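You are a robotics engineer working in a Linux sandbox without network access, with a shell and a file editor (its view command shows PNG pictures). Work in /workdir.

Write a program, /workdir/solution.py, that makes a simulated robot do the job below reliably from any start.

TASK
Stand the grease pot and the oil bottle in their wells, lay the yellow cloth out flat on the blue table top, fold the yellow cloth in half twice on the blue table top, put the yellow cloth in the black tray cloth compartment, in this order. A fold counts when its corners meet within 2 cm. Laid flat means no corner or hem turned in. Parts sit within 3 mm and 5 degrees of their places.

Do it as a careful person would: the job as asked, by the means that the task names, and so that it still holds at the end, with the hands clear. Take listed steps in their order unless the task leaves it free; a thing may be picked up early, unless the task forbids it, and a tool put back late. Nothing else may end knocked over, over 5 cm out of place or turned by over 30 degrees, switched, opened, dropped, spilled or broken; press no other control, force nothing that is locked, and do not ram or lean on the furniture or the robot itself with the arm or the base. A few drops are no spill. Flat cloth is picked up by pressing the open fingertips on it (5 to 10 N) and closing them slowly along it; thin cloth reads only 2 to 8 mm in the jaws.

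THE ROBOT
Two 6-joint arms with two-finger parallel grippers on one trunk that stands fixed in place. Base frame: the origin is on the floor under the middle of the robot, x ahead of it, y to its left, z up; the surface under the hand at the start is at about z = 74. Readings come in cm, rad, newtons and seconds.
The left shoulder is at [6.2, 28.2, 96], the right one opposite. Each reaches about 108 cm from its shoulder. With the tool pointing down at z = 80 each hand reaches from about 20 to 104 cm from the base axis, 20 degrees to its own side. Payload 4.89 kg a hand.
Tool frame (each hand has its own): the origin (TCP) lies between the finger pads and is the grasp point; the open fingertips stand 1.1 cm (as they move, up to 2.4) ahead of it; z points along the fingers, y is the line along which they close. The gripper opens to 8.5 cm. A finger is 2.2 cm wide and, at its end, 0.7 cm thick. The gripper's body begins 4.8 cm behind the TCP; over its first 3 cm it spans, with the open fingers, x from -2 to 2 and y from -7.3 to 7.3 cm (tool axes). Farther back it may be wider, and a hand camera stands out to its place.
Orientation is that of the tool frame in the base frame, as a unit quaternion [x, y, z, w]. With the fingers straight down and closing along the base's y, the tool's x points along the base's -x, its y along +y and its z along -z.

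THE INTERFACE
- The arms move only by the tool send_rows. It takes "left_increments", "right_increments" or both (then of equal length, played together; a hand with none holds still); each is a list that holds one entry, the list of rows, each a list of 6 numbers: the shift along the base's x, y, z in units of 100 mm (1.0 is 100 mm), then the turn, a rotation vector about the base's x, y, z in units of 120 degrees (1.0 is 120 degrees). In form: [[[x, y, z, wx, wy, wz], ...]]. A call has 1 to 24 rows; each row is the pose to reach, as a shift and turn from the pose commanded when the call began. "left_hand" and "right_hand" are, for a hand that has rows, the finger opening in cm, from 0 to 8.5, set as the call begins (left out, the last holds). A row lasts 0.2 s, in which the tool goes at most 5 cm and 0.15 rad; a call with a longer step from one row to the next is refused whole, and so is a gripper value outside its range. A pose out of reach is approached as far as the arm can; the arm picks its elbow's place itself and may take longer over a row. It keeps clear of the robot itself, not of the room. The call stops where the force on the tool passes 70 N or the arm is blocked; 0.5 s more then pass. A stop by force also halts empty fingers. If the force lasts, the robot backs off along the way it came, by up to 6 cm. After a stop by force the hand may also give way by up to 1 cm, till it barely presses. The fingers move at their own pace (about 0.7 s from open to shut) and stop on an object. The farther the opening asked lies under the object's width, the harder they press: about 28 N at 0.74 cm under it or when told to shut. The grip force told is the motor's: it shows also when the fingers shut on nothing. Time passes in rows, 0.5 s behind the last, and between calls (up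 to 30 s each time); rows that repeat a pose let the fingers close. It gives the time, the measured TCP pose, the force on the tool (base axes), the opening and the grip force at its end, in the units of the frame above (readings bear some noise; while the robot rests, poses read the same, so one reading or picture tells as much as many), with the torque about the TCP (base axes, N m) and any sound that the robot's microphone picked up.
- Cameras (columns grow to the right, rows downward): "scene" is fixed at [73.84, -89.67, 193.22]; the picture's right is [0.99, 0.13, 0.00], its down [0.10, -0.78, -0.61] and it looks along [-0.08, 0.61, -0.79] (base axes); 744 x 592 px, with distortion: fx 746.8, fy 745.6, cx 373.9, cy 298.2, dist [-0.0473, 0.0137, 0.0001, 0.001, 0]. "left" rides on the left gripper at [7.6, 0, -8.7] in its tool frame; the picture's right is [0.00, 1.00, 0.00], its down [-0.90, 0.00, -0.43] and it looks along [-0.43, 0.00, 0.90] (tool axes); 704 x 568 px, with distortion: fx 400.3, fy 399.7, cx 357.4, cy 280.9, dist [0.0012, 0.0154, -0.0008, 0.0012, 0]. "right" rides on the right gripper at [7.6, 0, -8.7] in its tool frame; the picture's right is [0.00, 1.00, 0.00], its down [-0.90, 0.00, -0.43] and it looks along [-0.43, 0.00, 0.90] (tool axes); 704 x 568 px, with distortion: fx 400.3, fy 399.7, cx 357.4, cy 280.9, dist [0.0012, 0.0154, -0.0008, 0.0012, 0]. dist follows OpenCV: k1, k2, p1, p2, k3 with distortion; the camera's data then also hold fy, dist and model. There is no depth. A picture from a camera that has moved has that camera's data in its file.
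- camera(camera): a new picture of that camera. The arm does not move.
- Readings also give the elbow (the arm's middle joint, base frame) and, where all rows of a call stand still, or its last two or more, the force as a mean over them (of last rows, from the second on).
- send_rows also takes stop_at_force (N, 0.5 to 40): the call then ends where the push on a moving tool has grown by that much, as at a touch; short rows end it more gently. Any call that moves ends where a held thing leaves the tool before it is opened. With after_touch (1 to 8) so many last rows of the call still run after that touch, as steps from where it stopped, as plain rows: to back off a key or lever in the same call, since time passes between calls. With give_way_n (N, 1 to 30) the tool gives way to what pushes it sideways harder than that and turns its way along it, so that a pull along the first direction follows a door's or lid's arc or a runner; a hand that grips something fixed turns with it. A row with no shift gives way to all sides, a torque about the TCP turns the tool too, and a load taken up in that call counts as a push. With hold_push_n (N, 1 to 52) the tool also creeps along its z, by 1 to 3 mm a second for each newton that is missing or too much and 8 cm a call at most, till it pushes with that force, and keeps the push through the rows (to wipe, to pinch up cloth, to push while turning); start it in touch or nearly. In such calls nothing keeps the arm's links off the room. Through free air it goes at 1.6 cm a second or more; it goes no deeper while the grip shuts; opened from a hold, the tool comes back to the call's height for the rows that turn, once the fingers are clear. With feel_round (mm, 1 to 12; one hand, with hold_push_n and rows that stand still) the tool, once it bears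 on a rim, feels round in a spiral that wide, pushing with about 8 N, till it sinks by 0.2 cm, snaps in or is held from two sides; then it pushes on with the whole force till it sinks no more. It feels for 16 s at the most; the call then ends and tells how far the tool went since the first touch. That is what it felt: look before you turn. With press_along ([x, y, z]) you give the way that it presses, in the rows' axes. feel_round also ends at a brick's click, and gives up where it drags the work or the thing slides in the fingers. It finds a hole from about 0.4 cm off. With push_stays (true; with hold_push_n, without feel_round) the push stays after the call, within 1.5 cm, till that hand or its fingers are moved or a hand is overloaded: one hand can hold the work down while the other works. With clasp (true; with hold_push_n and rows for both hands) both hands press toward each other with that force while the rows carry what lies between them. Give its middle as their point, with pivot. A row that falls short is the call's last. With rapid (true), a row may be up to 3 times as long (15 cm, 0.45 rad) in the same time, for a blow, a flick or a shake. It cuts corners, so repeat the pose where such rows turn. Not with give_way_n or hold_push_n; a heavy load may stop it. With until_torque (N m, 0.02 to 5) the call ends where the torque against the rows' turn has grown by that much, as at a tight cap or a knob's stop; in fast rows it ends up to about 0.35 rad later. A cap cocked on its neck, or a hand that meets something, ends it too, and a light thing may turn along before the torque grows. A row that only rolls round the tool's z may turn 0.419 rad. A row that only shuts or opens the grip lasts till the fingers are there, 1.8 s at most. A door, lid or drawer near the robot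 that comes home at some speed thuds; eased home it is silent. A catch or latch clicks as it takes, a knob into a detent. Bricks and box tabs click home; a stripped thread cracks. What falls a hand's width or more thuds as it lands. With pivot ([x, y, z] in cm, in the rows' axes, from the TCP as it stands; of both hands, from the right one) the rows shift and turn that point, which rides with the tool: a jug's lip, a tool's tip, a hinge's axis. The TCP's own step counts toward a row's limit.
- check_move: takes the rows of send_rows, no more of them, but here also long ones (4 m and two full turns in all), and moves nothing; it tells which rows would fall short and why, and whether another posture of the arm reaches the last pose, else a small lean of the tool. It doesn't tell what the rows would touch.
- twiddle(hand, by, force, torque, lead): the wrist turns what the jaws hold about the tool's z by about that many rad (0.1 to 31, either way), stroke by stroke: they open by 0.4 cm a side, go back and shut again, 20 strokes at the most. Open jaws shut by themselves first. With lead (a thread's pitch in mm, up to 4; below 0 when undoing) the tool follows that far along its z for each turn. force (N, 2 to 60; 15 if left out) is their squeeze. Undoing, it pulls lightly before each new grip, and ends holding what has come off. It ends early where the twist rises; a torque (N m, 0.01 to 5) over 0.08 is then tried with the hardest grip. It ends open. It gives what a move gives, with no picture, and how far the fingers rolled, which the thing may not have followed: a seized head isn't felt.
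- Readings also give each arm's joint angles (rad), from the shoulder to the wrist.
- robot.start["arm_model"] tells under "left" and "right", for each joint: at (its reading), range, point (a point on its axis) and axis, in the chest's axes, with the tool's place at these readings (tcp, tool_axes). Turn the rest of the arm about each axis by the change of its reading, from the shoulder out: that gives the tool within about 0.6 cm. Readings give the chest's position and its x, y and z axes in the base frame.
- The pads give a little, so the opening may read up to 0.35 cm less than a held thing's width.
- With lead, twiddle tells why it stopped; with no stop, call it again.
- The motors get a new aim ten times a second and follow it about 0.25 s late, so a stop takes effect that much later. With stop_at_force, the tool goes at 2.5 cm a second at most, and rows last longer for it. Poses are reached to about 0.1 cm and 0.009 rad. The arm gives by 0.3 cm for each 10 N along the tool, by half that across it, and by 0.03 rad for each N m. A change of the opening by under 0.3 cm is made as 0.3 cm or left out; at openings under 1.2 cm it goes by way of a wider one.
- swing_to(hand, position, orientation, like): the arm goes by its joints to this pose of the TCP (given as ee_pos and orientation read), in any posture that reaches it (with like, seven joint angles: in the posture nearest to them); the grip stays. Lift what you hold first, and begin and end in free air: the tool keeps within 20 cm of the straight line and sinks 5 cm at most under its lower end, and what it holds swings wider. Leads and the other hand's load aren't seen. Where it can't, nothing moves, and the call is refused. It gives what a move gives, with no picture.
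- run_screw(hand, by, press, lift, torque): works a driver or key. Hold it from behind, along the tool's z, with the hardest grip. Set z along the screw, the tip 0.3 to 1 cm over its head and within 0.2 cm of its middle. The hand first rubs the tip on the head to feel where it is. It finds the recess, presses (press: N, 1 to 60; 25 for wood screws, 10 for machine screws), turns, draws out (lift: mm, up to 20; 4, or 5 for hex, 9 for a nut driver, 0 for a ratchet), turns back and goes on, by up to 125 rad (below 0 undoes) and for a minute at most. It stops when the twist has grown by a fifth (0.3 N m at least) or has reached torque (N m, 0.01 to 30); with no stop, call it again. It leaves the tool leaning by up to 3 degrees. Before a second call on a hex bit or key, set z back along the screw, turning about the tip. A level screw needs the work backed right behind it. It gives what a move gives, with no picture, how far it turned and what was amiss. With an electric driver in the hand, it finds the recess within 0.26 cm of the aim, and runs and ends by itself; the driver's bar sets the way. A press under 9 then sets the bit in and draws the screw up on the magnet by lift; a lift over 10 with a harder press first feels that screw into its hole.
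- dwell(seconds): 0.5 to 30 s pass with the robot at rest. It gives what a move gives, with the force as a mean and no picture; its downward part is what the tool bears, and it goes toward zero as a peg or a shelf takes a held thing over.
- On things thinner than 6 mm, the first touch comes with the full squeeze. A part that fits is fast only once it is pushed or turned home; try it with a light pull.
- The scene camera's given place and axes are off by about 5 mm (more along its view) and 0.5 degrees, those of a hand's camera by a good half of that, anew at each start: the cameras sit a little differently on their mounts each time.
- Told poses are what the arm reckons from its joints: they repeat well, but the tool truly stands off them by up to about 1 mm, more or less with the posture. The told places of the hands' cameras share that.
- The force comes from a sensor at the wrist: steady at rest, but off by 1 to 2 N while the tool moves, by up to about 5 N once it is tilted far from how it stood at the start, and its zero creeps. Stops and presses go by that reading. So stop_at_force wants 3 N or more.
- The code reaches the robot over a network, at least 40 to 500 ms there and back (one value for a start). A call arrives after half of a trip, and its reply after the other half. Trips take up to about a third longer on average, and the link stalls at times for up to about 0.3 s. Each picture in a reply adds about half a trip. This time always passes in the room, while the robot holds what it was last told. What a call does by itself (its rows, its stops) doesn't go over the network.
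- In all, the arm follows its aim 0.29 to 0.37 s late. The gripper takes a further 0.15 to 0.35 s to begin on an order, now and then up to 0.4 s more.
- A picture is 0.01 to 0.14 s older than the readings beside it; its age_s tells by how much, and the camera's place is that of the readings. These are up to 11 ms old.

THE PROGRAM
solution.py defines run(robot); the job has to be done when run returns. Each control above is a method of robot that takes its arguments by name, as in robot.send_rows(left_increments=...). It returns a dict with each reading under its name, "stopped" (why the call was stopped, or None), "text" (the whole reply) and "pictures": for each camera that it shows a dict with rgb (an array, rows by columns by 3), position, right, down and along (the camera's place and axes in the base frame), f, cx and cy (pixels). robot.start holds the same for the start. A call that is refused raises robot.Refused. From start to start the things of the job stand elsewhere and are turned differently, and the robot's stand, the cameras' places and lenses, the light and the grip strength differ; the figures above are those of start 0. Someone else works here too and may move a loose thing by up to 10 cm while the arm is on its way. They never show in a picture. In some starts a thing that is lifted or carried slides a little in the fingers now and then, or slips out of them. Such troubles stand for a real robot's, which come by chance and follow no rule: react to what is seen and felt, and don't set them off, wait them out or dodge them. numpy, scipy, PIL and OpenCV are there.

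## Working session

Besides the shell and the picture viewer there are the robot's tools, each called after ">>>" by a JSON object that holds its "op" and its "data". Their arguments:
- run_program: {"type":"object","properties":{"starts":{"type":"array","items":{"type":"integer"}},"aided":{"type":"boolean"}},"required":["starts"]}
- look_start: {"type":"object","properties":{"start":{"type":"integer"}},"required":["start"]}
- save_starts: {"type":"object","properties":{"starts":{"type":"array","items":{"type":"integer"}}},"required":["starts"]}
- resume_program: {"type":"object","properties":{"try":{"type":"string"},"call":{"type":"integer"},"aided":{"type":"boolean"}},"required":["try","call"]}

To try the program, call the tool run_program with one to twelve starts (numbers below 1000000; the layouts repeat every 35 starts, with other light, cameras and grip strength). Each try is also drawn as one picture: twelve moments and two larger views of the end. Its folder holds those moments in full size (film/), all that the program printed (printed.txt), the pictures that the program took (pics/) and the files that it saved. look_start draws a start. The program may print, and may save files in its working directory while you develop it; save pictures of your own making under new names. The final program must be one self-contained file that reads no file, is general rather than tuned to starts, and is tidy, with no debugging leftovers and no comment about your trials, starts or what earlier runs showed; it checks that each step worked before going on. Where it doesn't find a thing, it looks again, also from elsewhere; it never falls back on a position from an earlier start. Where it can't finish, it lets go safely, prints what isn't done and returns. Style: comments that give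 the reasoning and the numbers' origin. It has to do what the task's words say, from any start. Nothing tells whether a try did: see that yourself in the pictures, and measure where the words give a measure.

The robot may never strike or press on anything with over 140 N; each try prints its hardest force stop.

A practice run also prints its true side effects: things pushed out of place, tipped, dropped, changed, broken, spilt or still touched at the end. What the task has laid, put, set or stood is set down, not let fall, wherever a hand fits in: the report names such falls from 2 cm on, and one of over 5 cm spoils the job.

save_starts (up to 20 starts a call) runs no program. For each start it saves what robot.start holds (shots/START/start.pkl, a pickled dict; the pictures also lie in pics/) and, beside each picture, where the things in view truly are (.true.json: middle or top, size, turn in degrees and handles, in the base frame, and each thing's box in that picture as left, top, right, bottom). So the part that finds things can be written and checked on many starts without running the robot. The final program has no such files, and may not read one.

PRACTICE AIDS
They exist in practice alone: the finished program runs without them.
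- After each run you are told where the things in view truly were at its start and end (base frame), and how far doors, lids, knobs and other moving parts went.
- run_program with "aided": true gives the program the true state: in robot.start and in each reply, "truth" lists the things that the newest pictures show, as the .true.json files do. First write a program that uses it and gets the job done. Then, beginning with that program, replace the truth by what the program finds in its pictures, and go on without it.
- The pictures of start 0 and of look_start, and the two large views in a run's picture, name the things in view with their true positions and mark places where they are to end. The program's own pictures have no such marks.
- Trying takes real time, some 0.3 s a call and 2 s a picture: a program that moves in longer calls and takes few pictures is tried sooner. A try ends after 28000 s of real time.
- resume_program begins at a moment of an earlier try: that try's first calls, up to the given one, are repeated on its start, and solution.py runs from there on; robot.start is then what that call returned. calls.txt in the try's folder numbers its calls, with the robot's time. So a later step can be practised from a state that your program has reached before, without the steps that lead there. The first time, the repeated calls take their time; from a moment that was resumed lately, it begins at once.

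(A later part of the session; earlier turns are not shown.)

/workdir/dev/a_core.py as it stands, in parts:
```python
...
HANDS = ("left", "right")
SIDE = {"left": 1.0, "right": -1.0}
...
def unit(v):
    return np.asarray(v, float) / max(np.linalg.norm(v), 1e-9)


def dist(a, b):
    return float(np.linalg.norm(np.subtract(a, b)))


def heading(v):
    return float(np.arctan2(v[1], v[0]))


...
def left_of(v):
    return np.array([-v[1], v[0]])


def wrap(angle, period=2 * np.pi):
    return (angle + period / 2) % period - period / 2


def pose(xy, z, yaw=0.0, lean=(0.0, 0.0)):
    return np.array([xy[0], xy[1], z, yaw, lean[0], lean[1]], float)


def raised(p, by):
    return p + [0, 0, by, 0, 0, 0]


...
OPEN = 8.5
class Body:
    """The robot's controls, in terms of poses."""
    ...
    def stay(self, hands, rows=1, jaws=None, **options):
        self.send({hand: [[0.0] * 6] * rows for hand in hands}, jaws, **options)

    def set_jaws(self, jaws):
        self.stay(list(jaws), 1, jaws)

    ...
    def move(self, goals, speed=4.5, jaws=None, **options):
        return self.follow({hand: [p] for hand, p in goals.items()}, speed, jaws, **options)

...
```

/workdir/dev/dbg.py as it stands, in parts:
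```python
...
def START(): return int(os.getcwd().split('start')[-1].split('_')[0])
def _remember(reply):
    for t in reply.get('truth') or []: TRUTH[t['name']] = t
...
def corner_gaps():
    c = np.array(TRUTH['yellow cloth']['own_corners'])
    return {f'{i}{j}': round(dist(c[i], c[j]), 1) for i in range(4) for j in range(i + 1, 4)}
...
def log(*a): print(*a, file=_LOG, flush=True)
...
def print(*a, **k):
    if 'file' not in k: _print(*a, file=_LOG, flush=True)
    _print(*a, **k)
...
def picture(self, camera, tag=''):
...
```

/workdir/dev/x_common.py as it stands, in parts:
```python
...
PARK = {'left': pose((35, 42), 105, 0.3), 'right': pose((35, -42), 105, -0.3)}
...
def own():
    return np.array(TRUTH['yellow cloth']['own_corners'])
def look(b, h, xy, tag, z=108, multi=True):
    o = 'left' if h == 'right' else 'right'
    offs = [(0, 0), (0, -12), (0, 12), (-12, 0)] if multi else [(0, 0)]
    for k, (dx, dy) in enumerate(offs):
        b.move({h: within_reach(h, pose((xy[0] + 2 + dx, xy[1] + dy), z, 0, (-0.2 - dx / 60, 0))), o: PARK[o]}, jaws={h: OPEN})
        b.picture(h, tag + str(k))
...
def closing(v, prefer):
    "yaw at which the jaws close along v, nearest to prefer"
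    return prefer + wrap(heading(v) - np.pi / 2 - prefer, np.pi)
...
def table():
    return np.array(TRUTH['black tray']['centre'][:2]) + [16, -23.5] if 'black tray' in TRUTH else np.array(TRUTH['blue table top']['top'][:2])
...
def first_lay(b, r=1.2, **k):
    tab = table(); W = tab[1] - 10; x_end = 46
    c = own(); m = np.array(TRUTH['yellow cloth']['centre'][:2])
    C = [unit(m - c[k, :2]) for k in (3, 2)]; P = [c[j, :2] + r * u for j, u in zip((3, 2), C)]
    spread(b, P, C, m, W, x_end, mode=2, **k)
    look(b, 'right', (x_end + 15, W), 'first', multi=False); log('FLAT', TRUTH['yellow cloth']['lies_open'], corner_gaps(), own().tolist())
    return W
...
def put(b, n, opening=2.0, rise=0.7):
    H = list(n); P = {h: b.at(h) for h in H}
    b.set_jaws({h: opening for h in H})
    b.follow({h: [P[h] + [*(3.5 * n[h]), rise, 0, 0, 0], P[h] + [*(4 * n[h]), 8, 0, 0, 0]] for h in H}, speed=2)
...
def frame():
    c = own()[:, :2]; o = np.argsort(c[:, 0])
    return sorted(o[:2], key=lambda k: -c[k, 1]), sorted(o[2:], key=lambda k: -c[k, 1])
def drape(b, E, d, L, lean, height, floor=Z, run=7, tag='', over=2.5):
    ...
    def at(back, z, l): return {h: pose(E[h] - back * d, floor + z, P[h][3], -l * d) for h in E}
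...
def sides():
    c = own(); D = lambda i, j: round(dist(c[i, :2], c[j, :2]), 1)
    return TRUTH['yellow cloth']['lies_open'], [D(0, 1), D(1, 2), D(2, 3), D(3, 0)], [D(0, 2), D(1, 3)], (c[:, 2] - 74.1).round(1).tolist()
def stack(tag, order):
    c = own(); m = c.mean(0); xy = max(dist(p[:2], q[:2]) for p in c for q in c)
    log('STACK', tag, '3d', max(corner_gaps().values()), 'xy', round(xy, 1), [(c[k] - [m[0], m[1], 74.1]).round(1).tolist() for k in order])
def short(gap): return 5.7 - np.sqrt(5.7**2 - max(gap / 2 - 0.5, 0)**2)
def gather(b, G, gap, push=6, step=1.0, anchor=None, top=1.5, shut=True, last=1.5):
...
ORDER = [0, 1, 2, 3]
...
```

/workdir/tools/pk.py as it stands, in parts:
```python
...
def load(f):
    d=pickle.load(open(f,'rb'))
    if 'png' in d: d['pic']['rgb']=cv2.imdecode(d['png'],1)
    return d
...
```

```bash
cd /workdir && cat tools/st.py; ls runs | sed 's/_start.*//' | uniq -c | tail -8; sed -n 1,40p dev/e10.py | cut -c1-220; for r in 013 014; do echo RUN $r; python3 tools/st.py $r FOLD1 'STACK fold2' 'STACK end' | cut -c1-170 | head -40; done
```

```text
import sys,glob,re,ast,numpy as np
run=sys.argv[1]
for d in sorted(glob.glob(f'/workdir/runs/{run}*'),key=lambda d:int(d.split('start')[-1].split('_')[0])):
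    print('==',d.split('start')[-1])
    for l in open(d+'/log.txt'):
        l=re.sub(r'np.float64\(([^)]*)\)',r'\1',l.strip('\n'))
        if l.startswith('STACK'):
            w=l.split(); a=np.array(ast.literal_eval(l[l.index('[['):]))
            ax=2 if 'hang' in w[1] else 1
            f=lambda v:' '.join(f'{x:4.1f}' for x in v-v.mean())
            print(f'  {w[1]:7s} {w[3]:>4s} along {f(a[:,ax])} | x {f(a[:,0])}'+(f' | z {np.ptp(a[:,2]):.1f}' if w[1] in('fold2','end') else ''))
        elif l.startswith(tuple(sys.argv[2:])): print(' ',l[:150])
     12 009
      8 010
      8 011
      8 012
      8 013
     12 014
     12 015
     12 016
def main(robot):
    b = Body(robot); _remember(robot.start); v = (START() // 35) % 12
    W = first_lay(b, r=1.2, lean=0, height=0.6, press=True); log('LAID', sides())
    if TRUTH['yellow cloth']['lies_open'] < 0.9: return
    gap, side = 3.5, 4.5
    N, F = frame(); c = own()[:, :2]
    M = [(c[a] + c[f]) / 2 for a, f in zip(N, F)]; e = unit(M[0] - M[1]); n = -left_of(e)
    G = {h: pose(m - SIDE[h] * side * e, Z, closing(n, -SIDE[h] * 1.57)) for h, m in zip(HANDS, M)}
    log('BEFORE', own().tolist())
    gather(b, G, gap, 6, [0, 0.7][v // 6])
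    drape(b, {h: G[h][:2] + 7 * n for h in HANDS}, n, 15.7 - gap / 2, 0.7, 1.5)
    put(b, {h: n for h in HANDS}, 1.4)
    look(b, 'right', (58, W), 'fold1', z=98, multi=False)
    def offs(): c = own(); return [(c[a] - c[f]).round(1).tolist() for a, f in zip(N, F)], [round(c[a, 2] - 74.1, 1) for a in N]
    log('FOLD1 top-bottom', offs())
    if v % 2:
        c = own()[:, :2]
        for h, a, f in zip(HANDS, N, F):
            by = c[f] - c[a]; o = 'left' if h == 'right' else 'right'
            if np.linalg.norm(by) > 0.3:
                b.move({o: PARK[o]}); nudge(b, h, c[a] + 3.5 * n - SIDE[h] * 3.5 * e, by, 0)
                b.move({h: raised(b.at(h), 12)}); b.picture(h, 'nudged'); log('NUDGED', h, offs(), 'bottom moved', (own()[f, :2] - c[f]).round(1))
    c = own()[:, :2]; A = (c[N[0]] + c[F[0]]) / 2; B = (c[N[1]] + c[F[1]]) / 2
    d = unit(A - B); f = -left_of(d)
    gap, push, step = [(8, 6, 0), (8, 6, 1.3), (8, 9, 1.3)][v % 3]; off = 7.5
    b.move({'right': PARK['right']})
    G = {'left': pose((A + B) / 2 + off * f, Z, closing(d, 0))}
    gather(b, G, gap, push, step); b.picture('left', 'pinched2')
    E = G['left'][:2] + 7 * d; depth = gap / 2; order = (N[0], F[0], F[1], N[1])
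    drape(b, {'left': E}, d, 15.7 - depth, 0.6, 1.6)
    put(b, {'left': d}, 1.8)
    look(b, 'left', E - 6 * d, 'packet', z=98, multi=False); stack('fold2', order)
    edge = E + (depth - 0.3) * d; depth = [3.0, 4.0][v // 2 % 2]; out = 1.2
    gather(b, {'left': pose(edge + (out - depth) / 2 * d, Z, G['left'][3])}, depth + out, 6, 0.7, {'left': -d}, top=2.5); b.picture('left', 'regrip')
    comp = table() + [-12.8, 23.5]; L = 15.7 - depth / 2 - 0.5
    drape(b, {'left': comp + (L - 7.8) * d}, d, L, 0.6, 2.0, floor=Z + 0.4, run=4, over=5)
    put(b, {'left': d * 0.7}, 2.0, 2.0)
    look(b, 'left', comp, 'end', z=98, multi=False); stack('end', order)
RUN 013
== 8
  0        2.1 along  1.0 -0.6 -0.3 -0.2 | x  0.7 -0.5 -0.5  0.3
  1        2.3 along -0.2 -0.9  0.6  0.6 | x  0.0  0.2 -0.4  0.1
  2        2.7 along -0.3 -0.9  0.6  0.7 | x  0.2  0.5 -0.8  0.0
  3       10.4 along  2.2  1.8 -1.3 -2.7 | x -5.6  1.9  0.2  3.6
== 43
  0       31.1 along  9.0 -0.9  1.2 -9.2 | x  8.1  6.9 -21.9  6.8
  1       23.3 along  9.8  1.4 -4.4 -6.7 | x  7.7  2.5 -10.7  0.6
  2       18.2 along  6.6 -1.0 -3.5 -2.1 | x  9.1  2.6 -6.0 -5.7
  3       18.8 along  7.2 -3.0 -2.6 -1.6 | x 10.9 -1.7 -5.1 -4.1
== 78
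  0       34.2 along  6.4 -0.0  1.5 -7.8 | x 11.1  5.5 -22.7  6.2
  1       27.3 along  7.3  3.2 -5.6 -5.0 | x 10.2  2.2 -13.8  1.6
  2       20.7 along  1.6  3.2 -3.3 -1.6 | x 12.0 -0.6 -8.1 -3.2
  3       20.7 along  1.9  3.2 -3.1 -1.9 | x 11.9  0.8 -8.2 -4.4
== 113
  0       35.7 along  1.8 -0.5  0.5 -1.9 | x 12.5  5.1 -23.2  5.6
  1       24.8 along -1.4  2.0 -2.5  1.9 | x 13.1  0.7 -11.7 -2.1
  2       18.4 along -1.9  1.6 -2.5  2.9 | x 11.9 -0.5 -6.5 -4.9
  3       14.1 along -3.5  3.6 -2.2  2.1 | x  8.3 -0.0 -5.5 -2.8
== 148
  0       29.1 along 13.0 14.7 -13.5 -14.3 | x  1.3 -0.3 -0.8 -0.1
  1       20.8 along 12.2  2.8 -8.1 -6.8 | x -4.3  3.9 -0.5  1.0
  2       21.4 along 12.6  3.5 -8.7 -7.5 | x -3.2  3.8 -1.1  0.5
  3       19.9 along 12.2  1.1 -7.6 -5.6 | x -2.6  4.0 -1.8  0.4
== 183
  0       18.1 along -0.5  9.8 -8.0 -1.2 | x  1.4 -4.3 -1.5  4.4
  1       17.6 along -1.5 10.0 -7.5 -1.0 | x  2.5 -4.1 -4.6  6.3
  2       17.8 along -1.4  9.4 -8.3  0.3 | x  2.4 -4.4 -4.9  6.9
  3       17.7 along -3.3  9.9 -7.7  1.0 | x  4.8 -3.6 -2.5  1.4
== 218
  0       27.0 along  2.3 -2.6 11.6 -11.4 | x  1.5  5.5 -10.6  3.6
  1       27.0 along  2.3 -2.6 11.6 -11.4 | x  1.5  5.5 -10.6  3.6
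  2       24.6 along  2.8 -2.8 10.0 -10.0 | x  5.3  3.8 -11.7  2.5
  3       24.6 along  2.8 -2.8 10.0 -10.0 | x  5.3  3.8 -11.7  2.5
== 253
  0       35.1 along  2.1  0.1  1.3 -3.6 | x 12.0  5.4 -23.0  5.7
  1       31.8 along  2.8  1.2 -1.5 -2.4 | x 11.4  4.4 -20.0  4.2
  2       30.0 along  3.0  2.2 -4.8 -0.6 | x 12.6  2.6 -16.3  1.1
  3       25.1 along  1.0  2.5 -4.0  0.5 | x 13.3  0.7 -11.1 -3.0
RUN 014
== 8
  FOLD1 top-bottom ([[-0.1, 0.7, 0.5], [0.0, 0.9, 0.2]], [0.5, 0.2])
  fold2    3.3 along  1.2  0.8 -1.9 -0.0 | x -0.8  0.1  0.4  0.4 | z 0.4
  end     15.1 along  4.9 -4.5 -5.8  5.4 | x -5.2  6.0  4.7 -5.5 | z 1.4
== 43
  FOLD1 top-bottom ([[0.2, 1.1, 0.3], [-0.2, 1.3, 0.1]], [0.3, 0.1])
  fold2    3.6 along  1.8  0.4 -1.6 -0.6 | x -0.8  0.3  0.3  0.1 | z 0.2
  end      3.3 along  1.8 -0.2 -1.2 -0.5 | x  1.0 -0.5 -0.4 -0.1 | z 0.5
== 78
  FOLD1 top-bottom ([[0.0, 0.7, 0.3], [-0.1, 1.1, 0.1]], [0.3, 0.1])
  fold2    3.6 along  1.3  0.7 -1.9 -0.2 | x -1.0 -0.3  0.6  0.7 | z 0.4
  end      2.3 along  0.4  0.0 -1.3  0.8 | x -0.4 -0.7  0.8  0.4 | z 0.9
== 113
  FOLD1 top-bottom ([[0.0, 0.6, 0.4], [-0.1, 1.1, 0.0]], [0.4, 0.0])
  fold2    1.7 along  0.6  0.0 -0.9  0.2 | x -0.5  0.3  0.3 -0.0 | z 0.2
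  end      2.3 along -0.3 -0.6 -0.7  1.6 | x -0.6  0.8 -0.3  0.0 | z 0.5
== 148
  FOLD1 top-bottom ([[-0.3, 0.6, 0.6], [-0.2, 1.0, 0.0]], [0.6, 0.0])
  fold2    2.2 along  0.7  0.3 -1.3  0.4 | x -0.6  0.3  0.4 -0.0 | z 0.2
  end      2.1 along  0.2 -0.3 -0.8  0.9 | x -0.1 -0.1 -0.2  0.4 | z 0.8
== 183
  FOLD1 top-bottom ([[-0.3, 0.8, 0.7], [-0.2, 1.0, 0.0]], [0.7, 0.0])
  fold2    2.3 along  0.8  0.3 -1.1  0.0 | x -0.8 -0.1  0.5  0.4 | z 0.4
  end      2.1 along -0.4  0.0 -0.8  1.2 | x -0.2 -0.2 -0.0  0.5 | z 0.5
== 218
  FOLD1 top-bottom ([[-0.1, 0.7, 0.4], [-0.1, 1.1, 0.1]], [0.4, 0.1])
  fold2    3.0 along  1.1  0.6 -1.8  0.0 | x -0.5  0.1  0.1  0.2 | z 0.5
  end      2.0 along  0.1 -0.4 -0.7  1.1 | x  0.9 -0.1 -0.5 -0.2 | z 1.0
== 253
  FOLD1 top-bottom ([[-0.2, 0.7, 0.3], [-0.1, 1.0, 0.0]], [0.3, 0.0])
  fold2    3.1 along  1.2  0.9 -1.5 -0.6 | x -1.1 -0.4  0.5  0.9 | z 0.5
  end      2.0 along -0.3  0.2 -0.9  1.1 | x  0.1 -0.4  0.1  0.2 | z 0.5
== 288
  FOLD1 top-bottom ([[-0.1, 0.6, 0.5], [-0.1, 0.9, 0.0]], [0.5, 0.0])
  fold2    2.7 along  0.9  0.6 -1.7  0.1 | x -0.5  0.2  0.2  0.2 | z 0.5
  end     18.9 along  3.1 -2.5 -5.7  5.2 | x -6.5 10.9  1.9 -6.4 | z 0.6
== 323
  FOLD1 top-bottom ([[-0.1, 0.5, 0.5], [0.3, 1.4, 0.2]], [0.5, 0.2])
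  fold2    4.3 along  1.5 -0.5 -1.2  0.3 | x -1.9  1.6  1.4 -1.0 | z 0.5
  end     20.8 along  4.8 -4.2 -6.4  5.7 | x -7.8  7.4  8.6 -8.3 | z 1.5
```

```bash
cd /workdir && cat tools/pk.py tools/rows.py tools/mont.py | head -70; ls runs/016_start8/ | head -40; python3 - <<'E'
import pickle,glob
r=pickle.load(open(glob.glob('/workdir/runs/016_start8/p*packet*.pkl')[0],'rb'))
for t in r['truth']: print({k:v for k,v in t.items() if k not in('box',)})
print(r['pic'])
E
```

```text
import sys,pickle,glob,cv2
sys.path.insert(0,'/workdir/tools')
from mont import montage
def load(f):
    d=pickle.load(open(f,'rb'))
    if 'png' in d: d['pic']['rgb']=cv2.imdecode(d['png'],1)
    return d
if __name__=='__main__':
    cols=int(sys.argv[1]); fs=[f for a in sys.argv[2:] for f in sorted(glob.glob(a))]
    ims=[load(f)['pic']['rgb'][:,:,::-1].copy() for f in fs]
    cv2.imwrite('/workdir/tmp/m.jpg',montage(ims,cols,labels=[f.replace('runs/','')[:-4] for f in fs]))
"rows.py RUN tag... : one row per start, one column per picture tag"
import sys,glob,cv2,numpy as np
sys.path.insert(0,'/workdir/tools')
from pk import *
run=sys.argv[1]; tags=sys.argv[2:]
ds=sorted(glob.glob(f'/workdir/runs/{run}*'),key=lambda d:int(d.split('start')[-1].split('_')[0]))
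ims=[];lab=[]
for t in tags:
    for d in ds:
        f=sorted(glob.glob(f'{d}/p*{t}.pkl'))
        im=load(f[-1])['pic']['rgb'][:,:,::-1].copy() if f else np.zeros((568,704,3),np.uint8)
        ims.append(im[:420,110:600] if im.shape[0]==568 else im[100:520,150:640]); lab.append(d.split('start')[-1]+' '+t)
cv2.imwrite('/workdir/tmp/m.jpg',montage(ims,len(ds),w=min(450,1920//len(ds)),labels=lab))
import sys, cv2, numpy as np
def montage(ims, cols, w=None, labels=None):
    if w is None: w = 1800//cols
    h = max(int(im.shape[0]*w/im.shape[1]) for im in ims)
    rows=(len(ims)+cols-1)//cols
    M=np.zeros((rows*h,cols*w,3),np.uint8)
    for i,im in enumerate(ims):
        if im.ndim==2: im=cv2.cvtColor(im,cv2.COLOR_GRAY2BGR)
        t=cv2.resize(im,(w,int(im.shape[0]*w/im.shape[1])),interpolation=cv2.INTER_AREA)
        if labels: 
            cv2.putText(t,str(labels[i]),(4,16),0,0.5,(0,0,0),3); cv2.putText(t,str(labels[i]),(4,16),0,0.5,(255,255,255),1)
        M[(i//cols)*h:(i//cols)*h+t.shape[0],(i%cols)*w:(i%cols+1)*w]=t
    return M
if __name__=='__main__':
    out=sys.argv[1]; cols=int(sys.argv[2]); fs=sys.argv[3:]
    cv2.imwrite(out,montage([cv2.imread(f) for f in fs],cols,labels=[f[-32:] for f in fs]))
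calls.txt
film
film.png
log.txt
p002_left_hover.pkl
p003_right_hover.pkl
p010_scene_taut.pkl
p015_right_released.pkl
p019_right_pressed.pkl
p022_right_first0.pkl
p035_right_fold10.pkl
p045_left_pre2.pkl
p054_left_pinched2.pkl
p058_left_hang2.pkl
p063_left_packet0.pkl
p072_left_squaringA.pkl
p074_left_squaredA.pkl
p086_left_regrip.pkl
p090_left_hang3.pkl
p095_left_end0.pkl
pics
printed.txt
solution.py
{'name': 'grease pot', 'centre': [80.8, 28.7, 76.7], 'size': [4.2, 4.2, 5.4], 'yaw': -154.0, 'tilt': 0, 'foot_top_z': [74.0, 79.4]}
{'name': 'oil bottle', 'centre': [78.1, 16.1, 78.2], 'size': [3.0, 3.0, 8.4], 'yaw': 113.0, 'tilt': 0, 'foot_top_z': [74.0, 82.4]}
{'name': 'yellow cloth', 'centre': [60.1, -11.8, 74.5], 'corners': [[52.8, -3.8, 75.4], [52.8, -20.5, 74.2], [67.5, -19.6, 76.4], [67.9, -4.0, 75.1]], 'top_z': 76.4, 'own_corners': [[52.8, -20.5, 74.2], [53.5, -19.7, 74.1], [52.3, -18.2, 74.1], [53.0, -18.6, 74.6]], 'lies_open': 0.26}
{'name': 'blue table top', 'top': [64.8, -1.3, 74.0], 'size': [72.4, 69.0], 'yaw': 90.0}
{'name': 'black tray cloth compartment', 'top': [52.0, 22.2, 74.4], 'size': [20.6, 21.6], 'yaw': 90.0}
{'name': 'copper choke', 'centre': [59.5, -48.5, 75.8], 'size': [1.1, 1.1, 1.8], 'yaw': -90.0, 'tilt': 0, 'foot_top_z': [74.9, 76.7]}
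{'name': 'brush clip', 'centre': [59.5, -54.7, 75.5], 'size': [1.8, 1.3, 1.3], 'yaw': -90.0, 'tilt': 0, 'foot_top_z': [74.9, 76.2]}
{'name': 'copper choke', 'centre': [66.5, -48.5, 75.8], 'size': [1.1, 1.1, 1.8], 'yaw': -90.0, 'tilt': 0, 'foot_top_z': [74.9, 76.7]}
{'name': 'thumb nut', 'centre': [74.0, -48.5, 76.3], 'size': [2.6, 2.6, 2.8], 'yaw': -90.0, 'tilt': 0, 'foot_top_z': [74.9, 77.7]}
{'name': 'motor bearing', 'centre': [59.5, -61.0, 75.3], 'size': [2.6, 2.6, 0.8], 'yaw': -90.0, 'tilt': 0, 'foot_top_z': [74.9, 75.7]}
{'position': array([ 56.9 , -14.25, 110.43]), 'right': array([ 0.0044,  1.    , -0.0014]), 'down': array([ 0.9708, -0.0039,  0.2399]), 'along': array([ 0.2399, -0.0024, -0.9708]), 'f': 400.3, 'cx': 357.4, 'cy': 280.9, 'fy': 399.7, 'dist': array([ 0.0012,  0.0154, -0.0008,  0.0012,  0.    ]), 'model': 'radial', 'age_s': 0.028}
```

```bash
cd /workdir && python3 - <<'E'
import cv2,glob,numpy as np
ims=[]
for s in [0,3,5,7,9,12,16,24,25,28,31,34]:
    im=cv2.imread(f'shots/{s}/pics/000_right.png'); im=cv2.resize(im,(440,355)); cv2.putText(im,str(s),(5,25),0,0.9,(255,255,255),2); ims.append(im)
cv2.imwrite('tmp/m.jpg',np.vstack([np.hstack(ims[i:i+4]) for i in (0,4,8)]))
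E
```

```text
(no output)
```

View /workdir/tmp/m.jpg

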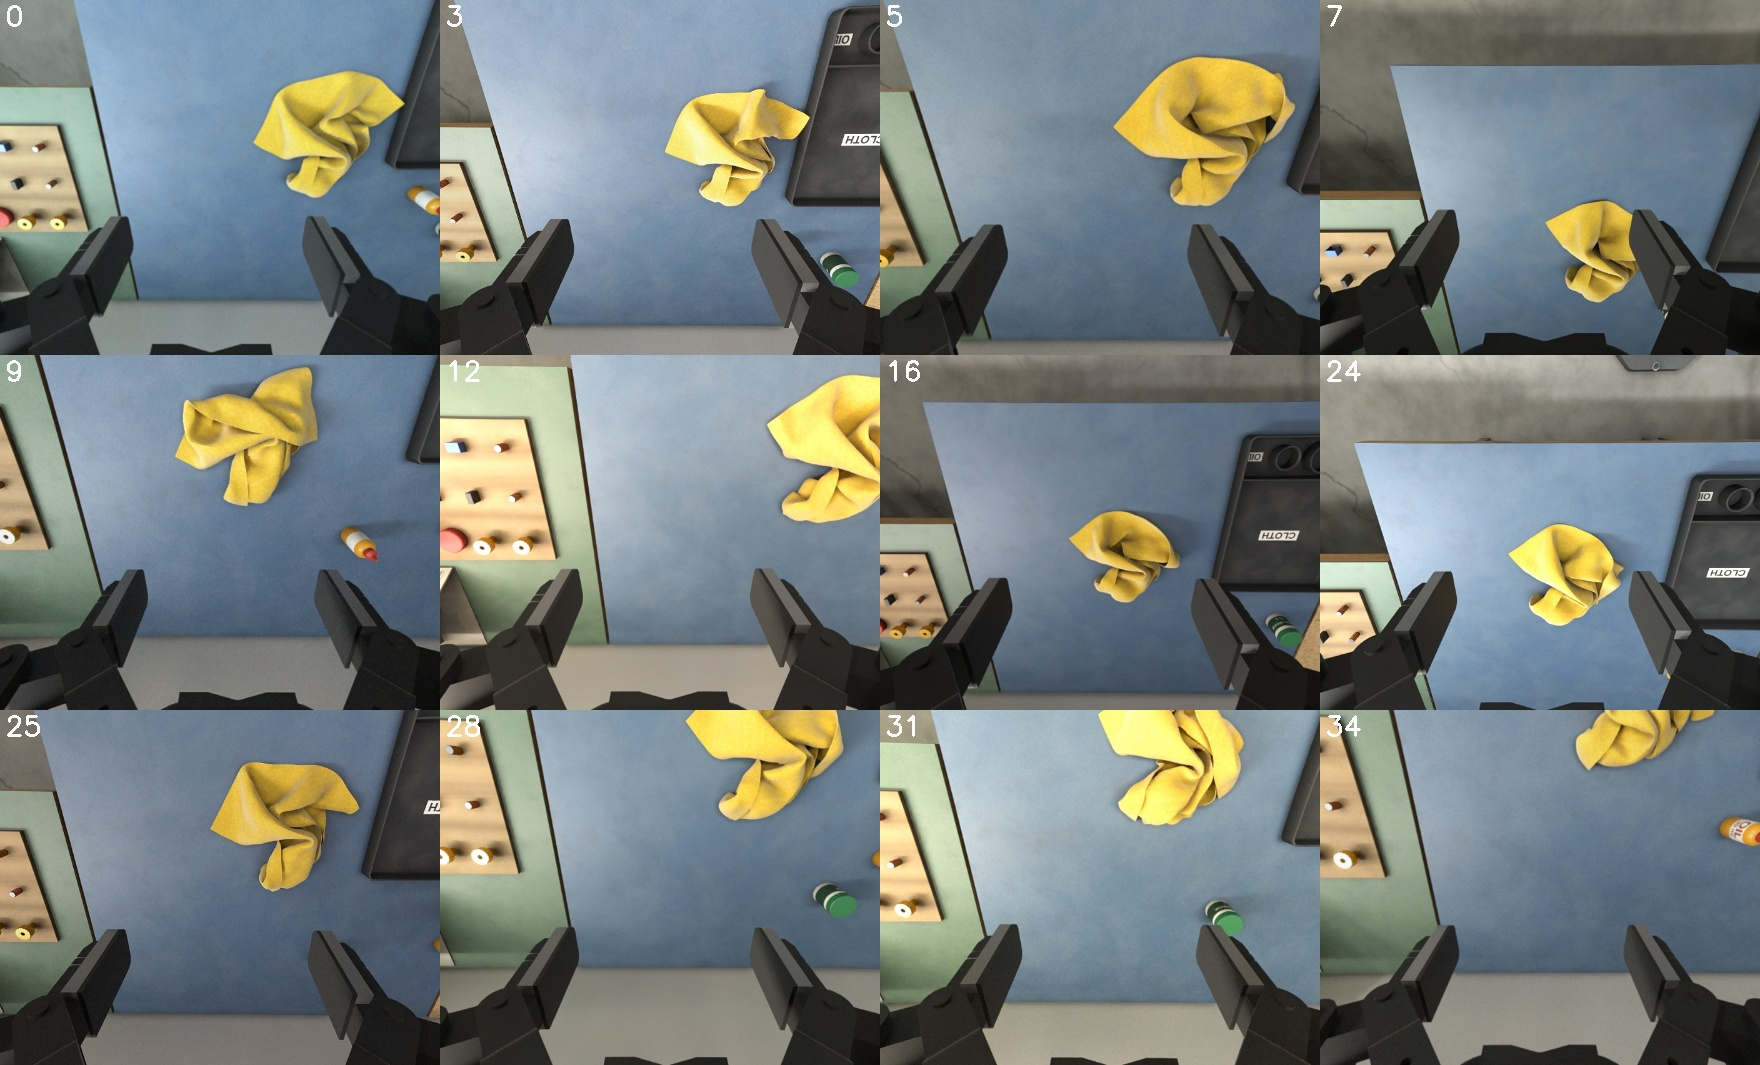

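```bash
cd /workdir && python3 - <<'E'
import cv2,glob,numpy as np,json
rows=[]
for s in range(35):
    for cam in ('right','left'):
        im=cv2.imread(f'shots/{s}/pics/000_{cam}.png'); hsv=cv2.cvtColor(cv2.GaussianBlur(im,(0,0),1).astype(np.float32)/255,cv2.COLOR_BGR2HSV)
        T=json.load(open(f'shots/{s}/pics/000_{cam}.true.json'))
        if s==0 and cam=='right': print(type(T), T[0] if isinstance(T,list) else list(T)[:5])
        T=T if isinstance(T,list) else T.get('things') or list(T.values())[0]
        for t in T:
            if t['name']=='yellow cloth':
                l,u,r,d=[int(v) for v in t['box']]; p=hsv[max(u,0):d,max(l,0):r].reshape(-1,3); m=(p[:,0]>25)&(p[:,0]<80)&(p[:,1]>0.25)&(p[:,2]>0.2)
                bl=(p[:,0]>180)&(p[:,0]<250)
                if m.sum()>2000: rows.append([s,*np.percentile(p[m,0],[2,50,98]),*np.percentile(p[m,1],[2,50,98]),*np.percentile(p[m,2],[2,50]),*np.median(p[bl],0)])
R=np.array(rows); np.set_printoptions(precision=2,suppress=True,linewidth=150)
print(len(R)); print(R.min(0)); print(np.median(R,0)); print(R.max(0))
E
```

```text
<class 'dict'> ['time_s', 'things']Traceback (most recent call last):
  File "<stdin>", line 11, in <module>
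KeyError: 'box'
```

```bash
cd /workdir && python3 -c "
import json
T=json.load(open('shots/0/pics/000_right.true.json'))
for t in T['things']: print(t)" | cut -c1-420; python3 - <<'E'
import cv2,glob,numpy as np,json
rows=[]
for s in range(35):
    for cam in ('right','left'):
        im=cv2.imread(f'/workdir/shots/{s}/pics/000_{cam}.png'); hsv=cv2.cvtColor(cv2.GaussianBlur(im,(0,0),1).astype(np.float32)/255,cv2.COLOR_BGR2HSV)
        T=json.load(open(f'/workdir/shots/{s}/pics/000_{cam}.true.json'))['things']
        for t in T:
            if t['name']=='yellow cloth':
                k=[k for k in t if 'box' in k][0]
                l,u,r,d=[int(v) for v in t[k]]; p=hsv[max(u,0):d,max(l,0):r].reshape(-1,3); m=(p[:,0]>25)&(p[:,0]<80)&(p[:,1]>0.25)&(p[:,2]>0.2)
                bl=(p[:,0]>180)&(p[:,0]<250)
                if m.sum()>2000: rows.append([s,*np.percentile(p[m,0],[2,50,98]),*np.percentile(p[m,1],[2,50,98]),*np.percentile(p[m,2],[2,50]),*np.median(p[bl],0)])
R=np.array(rows); np.set_printoptions(precision=2,suppress=True,linewidth=150)
print(len(R)); print(R.min(0)); print(np.median(R,0)); print(R.max(0))
E
```

```text
{'name': 'grease pot', 'centre': [77.4, 27.9, 76.7], 'size': [4.2, 4.2, 5.4], 'yaw': -50.0, 'tilt': 0, 'foot_top_z': [74.0, 79.4], 'box': [696, 350, 719, 389]}
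{'name': 'oil bottle', 'centre': [69.3, 19.3, 78.2], 'size': [3.0, 3.0, 8.4], 'yaw': 151.0, 'tilt': 0, 'foot_top_z': [74.0, 82.4], 'box': [652, 296, 719, 347]}
{'name': 'yellow cloth', 'centre': [59.3, -0.4, 76.1], 'corners': [[47.8, 2.5, 74.1], [59.2, -12.0, 74.1], [69.1, -2.3, 74.1], [52.6, 11.4, 75.2]], 'top_z': 80.8, 'own_corners': [[68.7, -2.6, 74.4], [59.7, 1.5, 74.1], [52.6, 11.4, 75.2], [59.2, -12.0, 74.1]], 'lies_open': 0.3, 'box': [405, 112, 648, 316]}
{'name': 'blue table top', 'top': [64.8, -1.3, 74.0], 'size': [72.4, 69.0], 'yaw': 90.0}
{'name': 'black tray cloth compartment', 'top': [52.0, 22.2, 74.4], 'size': [20.6, 21.6], 'yaw': 90.0}
{'name': 'black tray', 'centre': [48.8, 22.2, 75.5], 'size': [21.5, 29.0, 3.0], 'yaw': -90.0, 'tilt': 0, 'foot_top_z': [74.0, 77.0], 'box': [615, -16, 725, 272]}
{'name': 'red tape gun', 'centre': [50.2, 54.4, 76.9], 'size': [30.7, 12.5, 5.8], 'yaw': 10.0, 'tilt': 0, 'foot_top_z': [74.0, 79.8], 'handles': [[41.3, 51.1, 76.9]]}
{'name': 'copper choke', 'centre': [59.5, -48.5, 75.8], 'size': [1.1, 1.1, 1.8], 'yaw': -90.0, 'tilt': 0, 'foot_top_z': [74.9, 76.7], 'box': [51, 229, 73, 243]}Traceback (most recent call last):
  File "<stdin>", line 9, in <module>
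IndexError: list index out of range
```

```bash
cd /workdir && python3 - <<'E'
import cv2,glob,numpy as np,json
rows=[]
for s in range(35):
    for cam in ('right','left'):
        im=cv2.imread(f'/workdir/shots/{s}/pics/000_{cam}.png'); hsv=cv2.cvtColor(cv2.GaussianBlur(im,(0,0),1).astype(np.float32)/255,cv2.COLOR_BGR2HSV)
        T=json.load(open(f'/workdir/shots/{s}/pics/000_{cam}.true.json'))['things']
        for t in T:
            if t['name']=='yellow cloth' and 'box' in t:
                l,u,r,d=[int(v) for v in t['box']]; p=hsv[max(u,0):d,max(l,0):r].reshape(-1,3); m=(p[:,0]>25)&(p[:,0]<80)&(p[:,1]>0.25)&(p[:,2]>0.2)
                bl=(p[:,0]>180)&(p[:,0]<250)
                if m.sum()>2000: rows.append([s,*np.percentile(p[m,0],[2,50,98]),*np.percentile(p[m,1],[2,50,98]),*np.percentile(p[m,2],[2,50]),*np.median(p[bl],0)])
R=np.array(rows); np.set_printoptions(precision=2,suppress=True,linewidth=150)
print(len(R)); print(R.min(0)); print(np.median(R,0)); print(R.max(0))
E
```

```text
55
[  0.    35.84  40.26  42.91   0.28   0.55   0.68   0.21   0.46 193.85   0.06   0.3 ]
[ 18.    39.46  44.36  48.75   0.36   0.67   0.78   0.35   0.78 208.     0.22   0.53]
[ 34.    45.82  54.77  60.53   0.44   0.75   0.87   0.6    1.   214.84   0.35   0.69]
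```

```bash
cd /workdir && cat > dev/x_vis.py <<'E'
class Shot:
    def __init__(self, picture):
        self.rgb = np.asarray(picture["rgb"], np.uint8)
        self.axes = np.array([picture["right"], picture["down"], picture["along"]], float)
        self.place = np.array(picture["position"], float)
        self.lens = np.array([[picture["f"], 0, picture["cx"]], [0, picture["fy"], picture["cy"]], [0, 0, 1]])
        self.distortion = np.array(picture["dist"], float)
        self.hue, self.colour, self.light = cv2.split(cv2.cvtColor(cv2.GaussianBlur(self.rgb, (0, 0), 0.8).astype(np.float32) / 255, cv2.COLOR_RGB2HSV))
    def on_level(self, pixels, z):
        flat = cv2.undistortPoints(np.asarray(pixels, float).reshape(-1, 1, 2), self.lens, self.distortion)[:, 0]
        rays = np.column_stack([flat, np.ones(len(flat))]) @ self.axes
        return (self.place + rays * ((z - self.place[2]) / rays[:, 2:]))[:, :2]
def outline(P, near, z=74.5):
    s = Shot(P); m = ((s.hue > 33) & (s.hue < 68) & (s.colour > 0.33) & (s.light > 0.15)).astype(np.uint8)
    cs = [s.on_level(c[:, 0], z) for c in cv2.findContours(m, cv2.RETR_EXTERNAL, cv2.CHAIN_APPROX_NONE)[0] if cv2.contourArea(c) > 3000]
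    return min(cs, key=lambda c: dist(c.mean(0), near))
def edge_point(o, centre, n):
    r = o - centre; k = np.abs(r @ left_of(n)) < 1.5
    return centre + n * (r[k] @ n).max()
E
cat > dev/e13.py <<'E'
def main(robot):
    b = Body(robot); _remember(robot.start); v = (START() // 35) % 12
    W = first_lay(b, r=1.2, lean=0, height=0.6, press=True); log('LAID', sides())
    if TRUTH['yellow cloth']['lies_open'] < 0.9: return
    gap, side = 3.5, 4.5
    N, F = frame(); c = own()[:, :2]
    M = [(c[a] + c[f]) / 2 for a, f in zip(N, F)]; e = unit(M[0] - M[1]); n = left_of(e)
    G = {h: pose(m - SIDE[h] * side * e, Z, closing(n, -SIDE[h] * 1.57)) for h, m in zip(HANDS, M)}
    gather(b, G, gap, 6, 0)
    drape(b, {h: G[h][:2] - 9 * n for h in HANDS}, n, 15.7 - gap / 2, 0.7, 1.5, run=6)
    put(b, {h: n for h in HANDS}, 1.4)
    look(b, 'right', (76, W), 'fold1', z=98, multi=False)
    c = own(); log('FOLD1', N, F, [(c[f] - c[a]).round(1).tolist() for a, f in zip(N, F)])
    c = own()[:, :2]; A = (c[N[0]] + c[F[0]]) / 2; B = (c[N[1]] + c[F[1]]) / 2
    d = unit(A - B); f = left_of(d); ORDER[:] = (F[0], N[0], N[1], F[1])
    if v % 2: d = -d; ORDER.reverse()
    gap, push, step = 8, 7, 1.3; off = 7.5; pre = 3.0
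    b.move({'right': PARK['right']})
    G = {'left': pose((A + B) / 2 + off * f, Z, closing(d, 0))}
    gather(b, G, gap, push, step, shut=False, last=gap - pre)
    b.move({'left': raised(b.at('left'), 1.5)}); b.set_jaws({'left': gap})
    b.move({'left': raised(G['left'], -1 - short(gap))}, speed=0.5, stop_at_force=4); b.stay(['left'], 2, hold_push_n=push)
    for g in np.linspace(gap, 1.5, 6)[1:]: b.stay(['left'], 2, {'left': g}, hold_push_n=push)
    b.set_jaws({'left': 0})
    E = G['left'][:2] + 4 * d + 14 * f; depth = (gap + pre) / 2 - 0.3
    drape(b, {'left': E}, d, 15.7 - depth, 0.6, 1.6)
    put(b, {'left': d * 1.3}, 1.8)
    mid = E - 3 * d
    b.move({'left': pose(mid + [3, 0], 98, 0, (-0.2, 0))}, jaws={'left': OPEN}); o = outline(b.picture('left', 'packet'), mid); stack('fold2', ORDER)
    log('TOP', TRUTH['yellow cloth']['top_z'], ORDER)
    if max(corner_gaps().values()) > 6: return
    mid = (o.min(0) + o.max(0)) / 2
    kind = ['nose', 'fold', 'hem'][v // 2 % 3]; tilt = [0.06, 0.14][v // 6]
    n = {'nose': d, 'fold': f, 'hem': -f}[kind]; edge = edge_point(o, mid, n)
    depth = {'nose': 4.5, 'fold': 3.5, 'hem': 3.0}[kind]; out = 1.2
    yaw = closing(n, -1.0)
    gather(b, {'left': pose(edge + (out - depth) / 2 * n, Z, yaw, -tilt * n)}, depth + out, 6, 0.8, {'left': -n}, top=2.5, shut=False, last=1.6)
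    b.picture('left', 'plowed')
    b.set_jaws({'left': 0}); b.picture('left', 'regrip'); log('REGRIP', kind, tilt, b.gap('left'), b.readings['left_grasp_force'])
    comp = table() + [-12.8, 23.5]; L = 15.7 - depth + 1.0; d = np.array([0, 1.0])
    p = b.at('left'); b.move({'left': pose(p[:2], Z + L + 5, p[3])}, speed=1.5)
    yaw = min((p[3] + wrap(heading(d) - heading(n)) + k * 2 * np.pi for k in (-1, 0, 1)), key=abs)
    if abs(yaw) > 2.8: d = -d; yaw = wrap(yaw + np.pi)
    b.move({'left': pose(p[:2], Z + L + 5, yaw)}, speed=1.5)
    drape(b, {'left': comp + (L - 7.8 + 1.0) * d}, d, L, 0.6, 1.8, floor=Z + 0.4, run=4, over=5, tag='3')
    put(b, {'left': d * 0.6}, 2.0, 2.0)
    look(b, 'left', comp, 'end', z=98, multi=False); stack('end', ORDER); log('TOP', TRUTH['yellow cloth']['top_z'])
E
cat dev/a_core.py dev/dbg.py dev/x_common.py dev/x_vis.py dev/e13.py > solution.py; cat tools/mock.py; python3 tools/mock.py 8 2>&1 | tail -5
```

```text
"kinematic stand-in for the robot, to catch plain bugs"
import sys, pickle, numpy as np, runpy, os, copy
from scipy.spatial.transform import Rotation as R
class Refused(Exception): pass
class Mock:
    Refused = Refused
    def __init__(s, n):
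        s.start = pickle.load(open(f'/workdir/shots/{n}/start.pkl', 'rb'))
        import json, glob
        s.start['truth'] = [t for f in glob.glob(f'/workdir/shots/{n}/pics/*.true.json') for t in json.load(open(f))['things']]
        for t in s.start['truth']:
            if t['name'] == 'yellow cloth': s.cl = t
        s.r = {k: v for k, v in s.start.items() if k not in ('pictures', 'truth')}; s.n = 0
    def send_rows(s, **k):
        s.r = copy.deepcopy(s.r); s.r['stopped'] = None; s.r['text'] = ''; s.n += 1
        for h in ('left', 'right'):
            if h + '_increments' in k:
                rows = np.array(k[h + '_increments'][0]); assert 1 <= len(rows) <= 24
                d = np.diff(np.vstack([np.zeros(6), rows]), axis=0)
                assert np.linalg.norm(d[:, :3], axis=1).max() <= 0.5, 'long row'
                q = R.from_rotvec(np.vstack([np.zeros(3), rows[:, 3:]]) * np.radians(120))
                assert (q[1:] * q[:-1].inv()).magnitude().max() <= 0.15, 'long turn'
                s.r[h + '_ee_pos'] = list(np.array(s.r[h + '_ee_pos']) + rows[-1, :3] * 10)
                s.r[h + '_orientation'] = list((q[-1] * R.from_quat(s.r[h + '_orientation'])).as_quat())
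                if h + '_hand' in k: s.r[h + '_finger_gap'] = max(k[h + '_hand'], 0.2)
        if s.n > 12: s.cl['lies_open'] = 1; s.cl['own_corners'] = [[75, -28, 74.1], [75, 3, 74.1], [44, 3.1, 74.1], [44, -28.1, 74.1]]
        return s.r
    def camera(s, camera): return dict(pictures=s.start['pictures'], truth=s.start['truth'])
    def dwell(s, seconds): return s.r
n = int(sys.argv[1]); os.makedirs(f'/workdir/tmp/mock_start{n}', exist_ok=True); os.chdir(f'/workdir/tmp/mock_start{n}')
runpy.run_path('/workdir/solution.py')['run'](Mock(n % 35)); print('mock ok')
mock ok
```

```bash
cd /workdir && sed -i 's/G\[h\]\[:2\] - 9 \* n/G[h][:2] - 3 * n/; s/(76, W), .fold1./(70, W), "fold1"/' dev/e13.py && cat dev/a_core.py dev/dbg.py dev/x_common.py dev/x_vis.py dev/e13.py > solution.py; python3 tools/mock.py 8 2>&1 | tail -5
```

```text
mock ok
```

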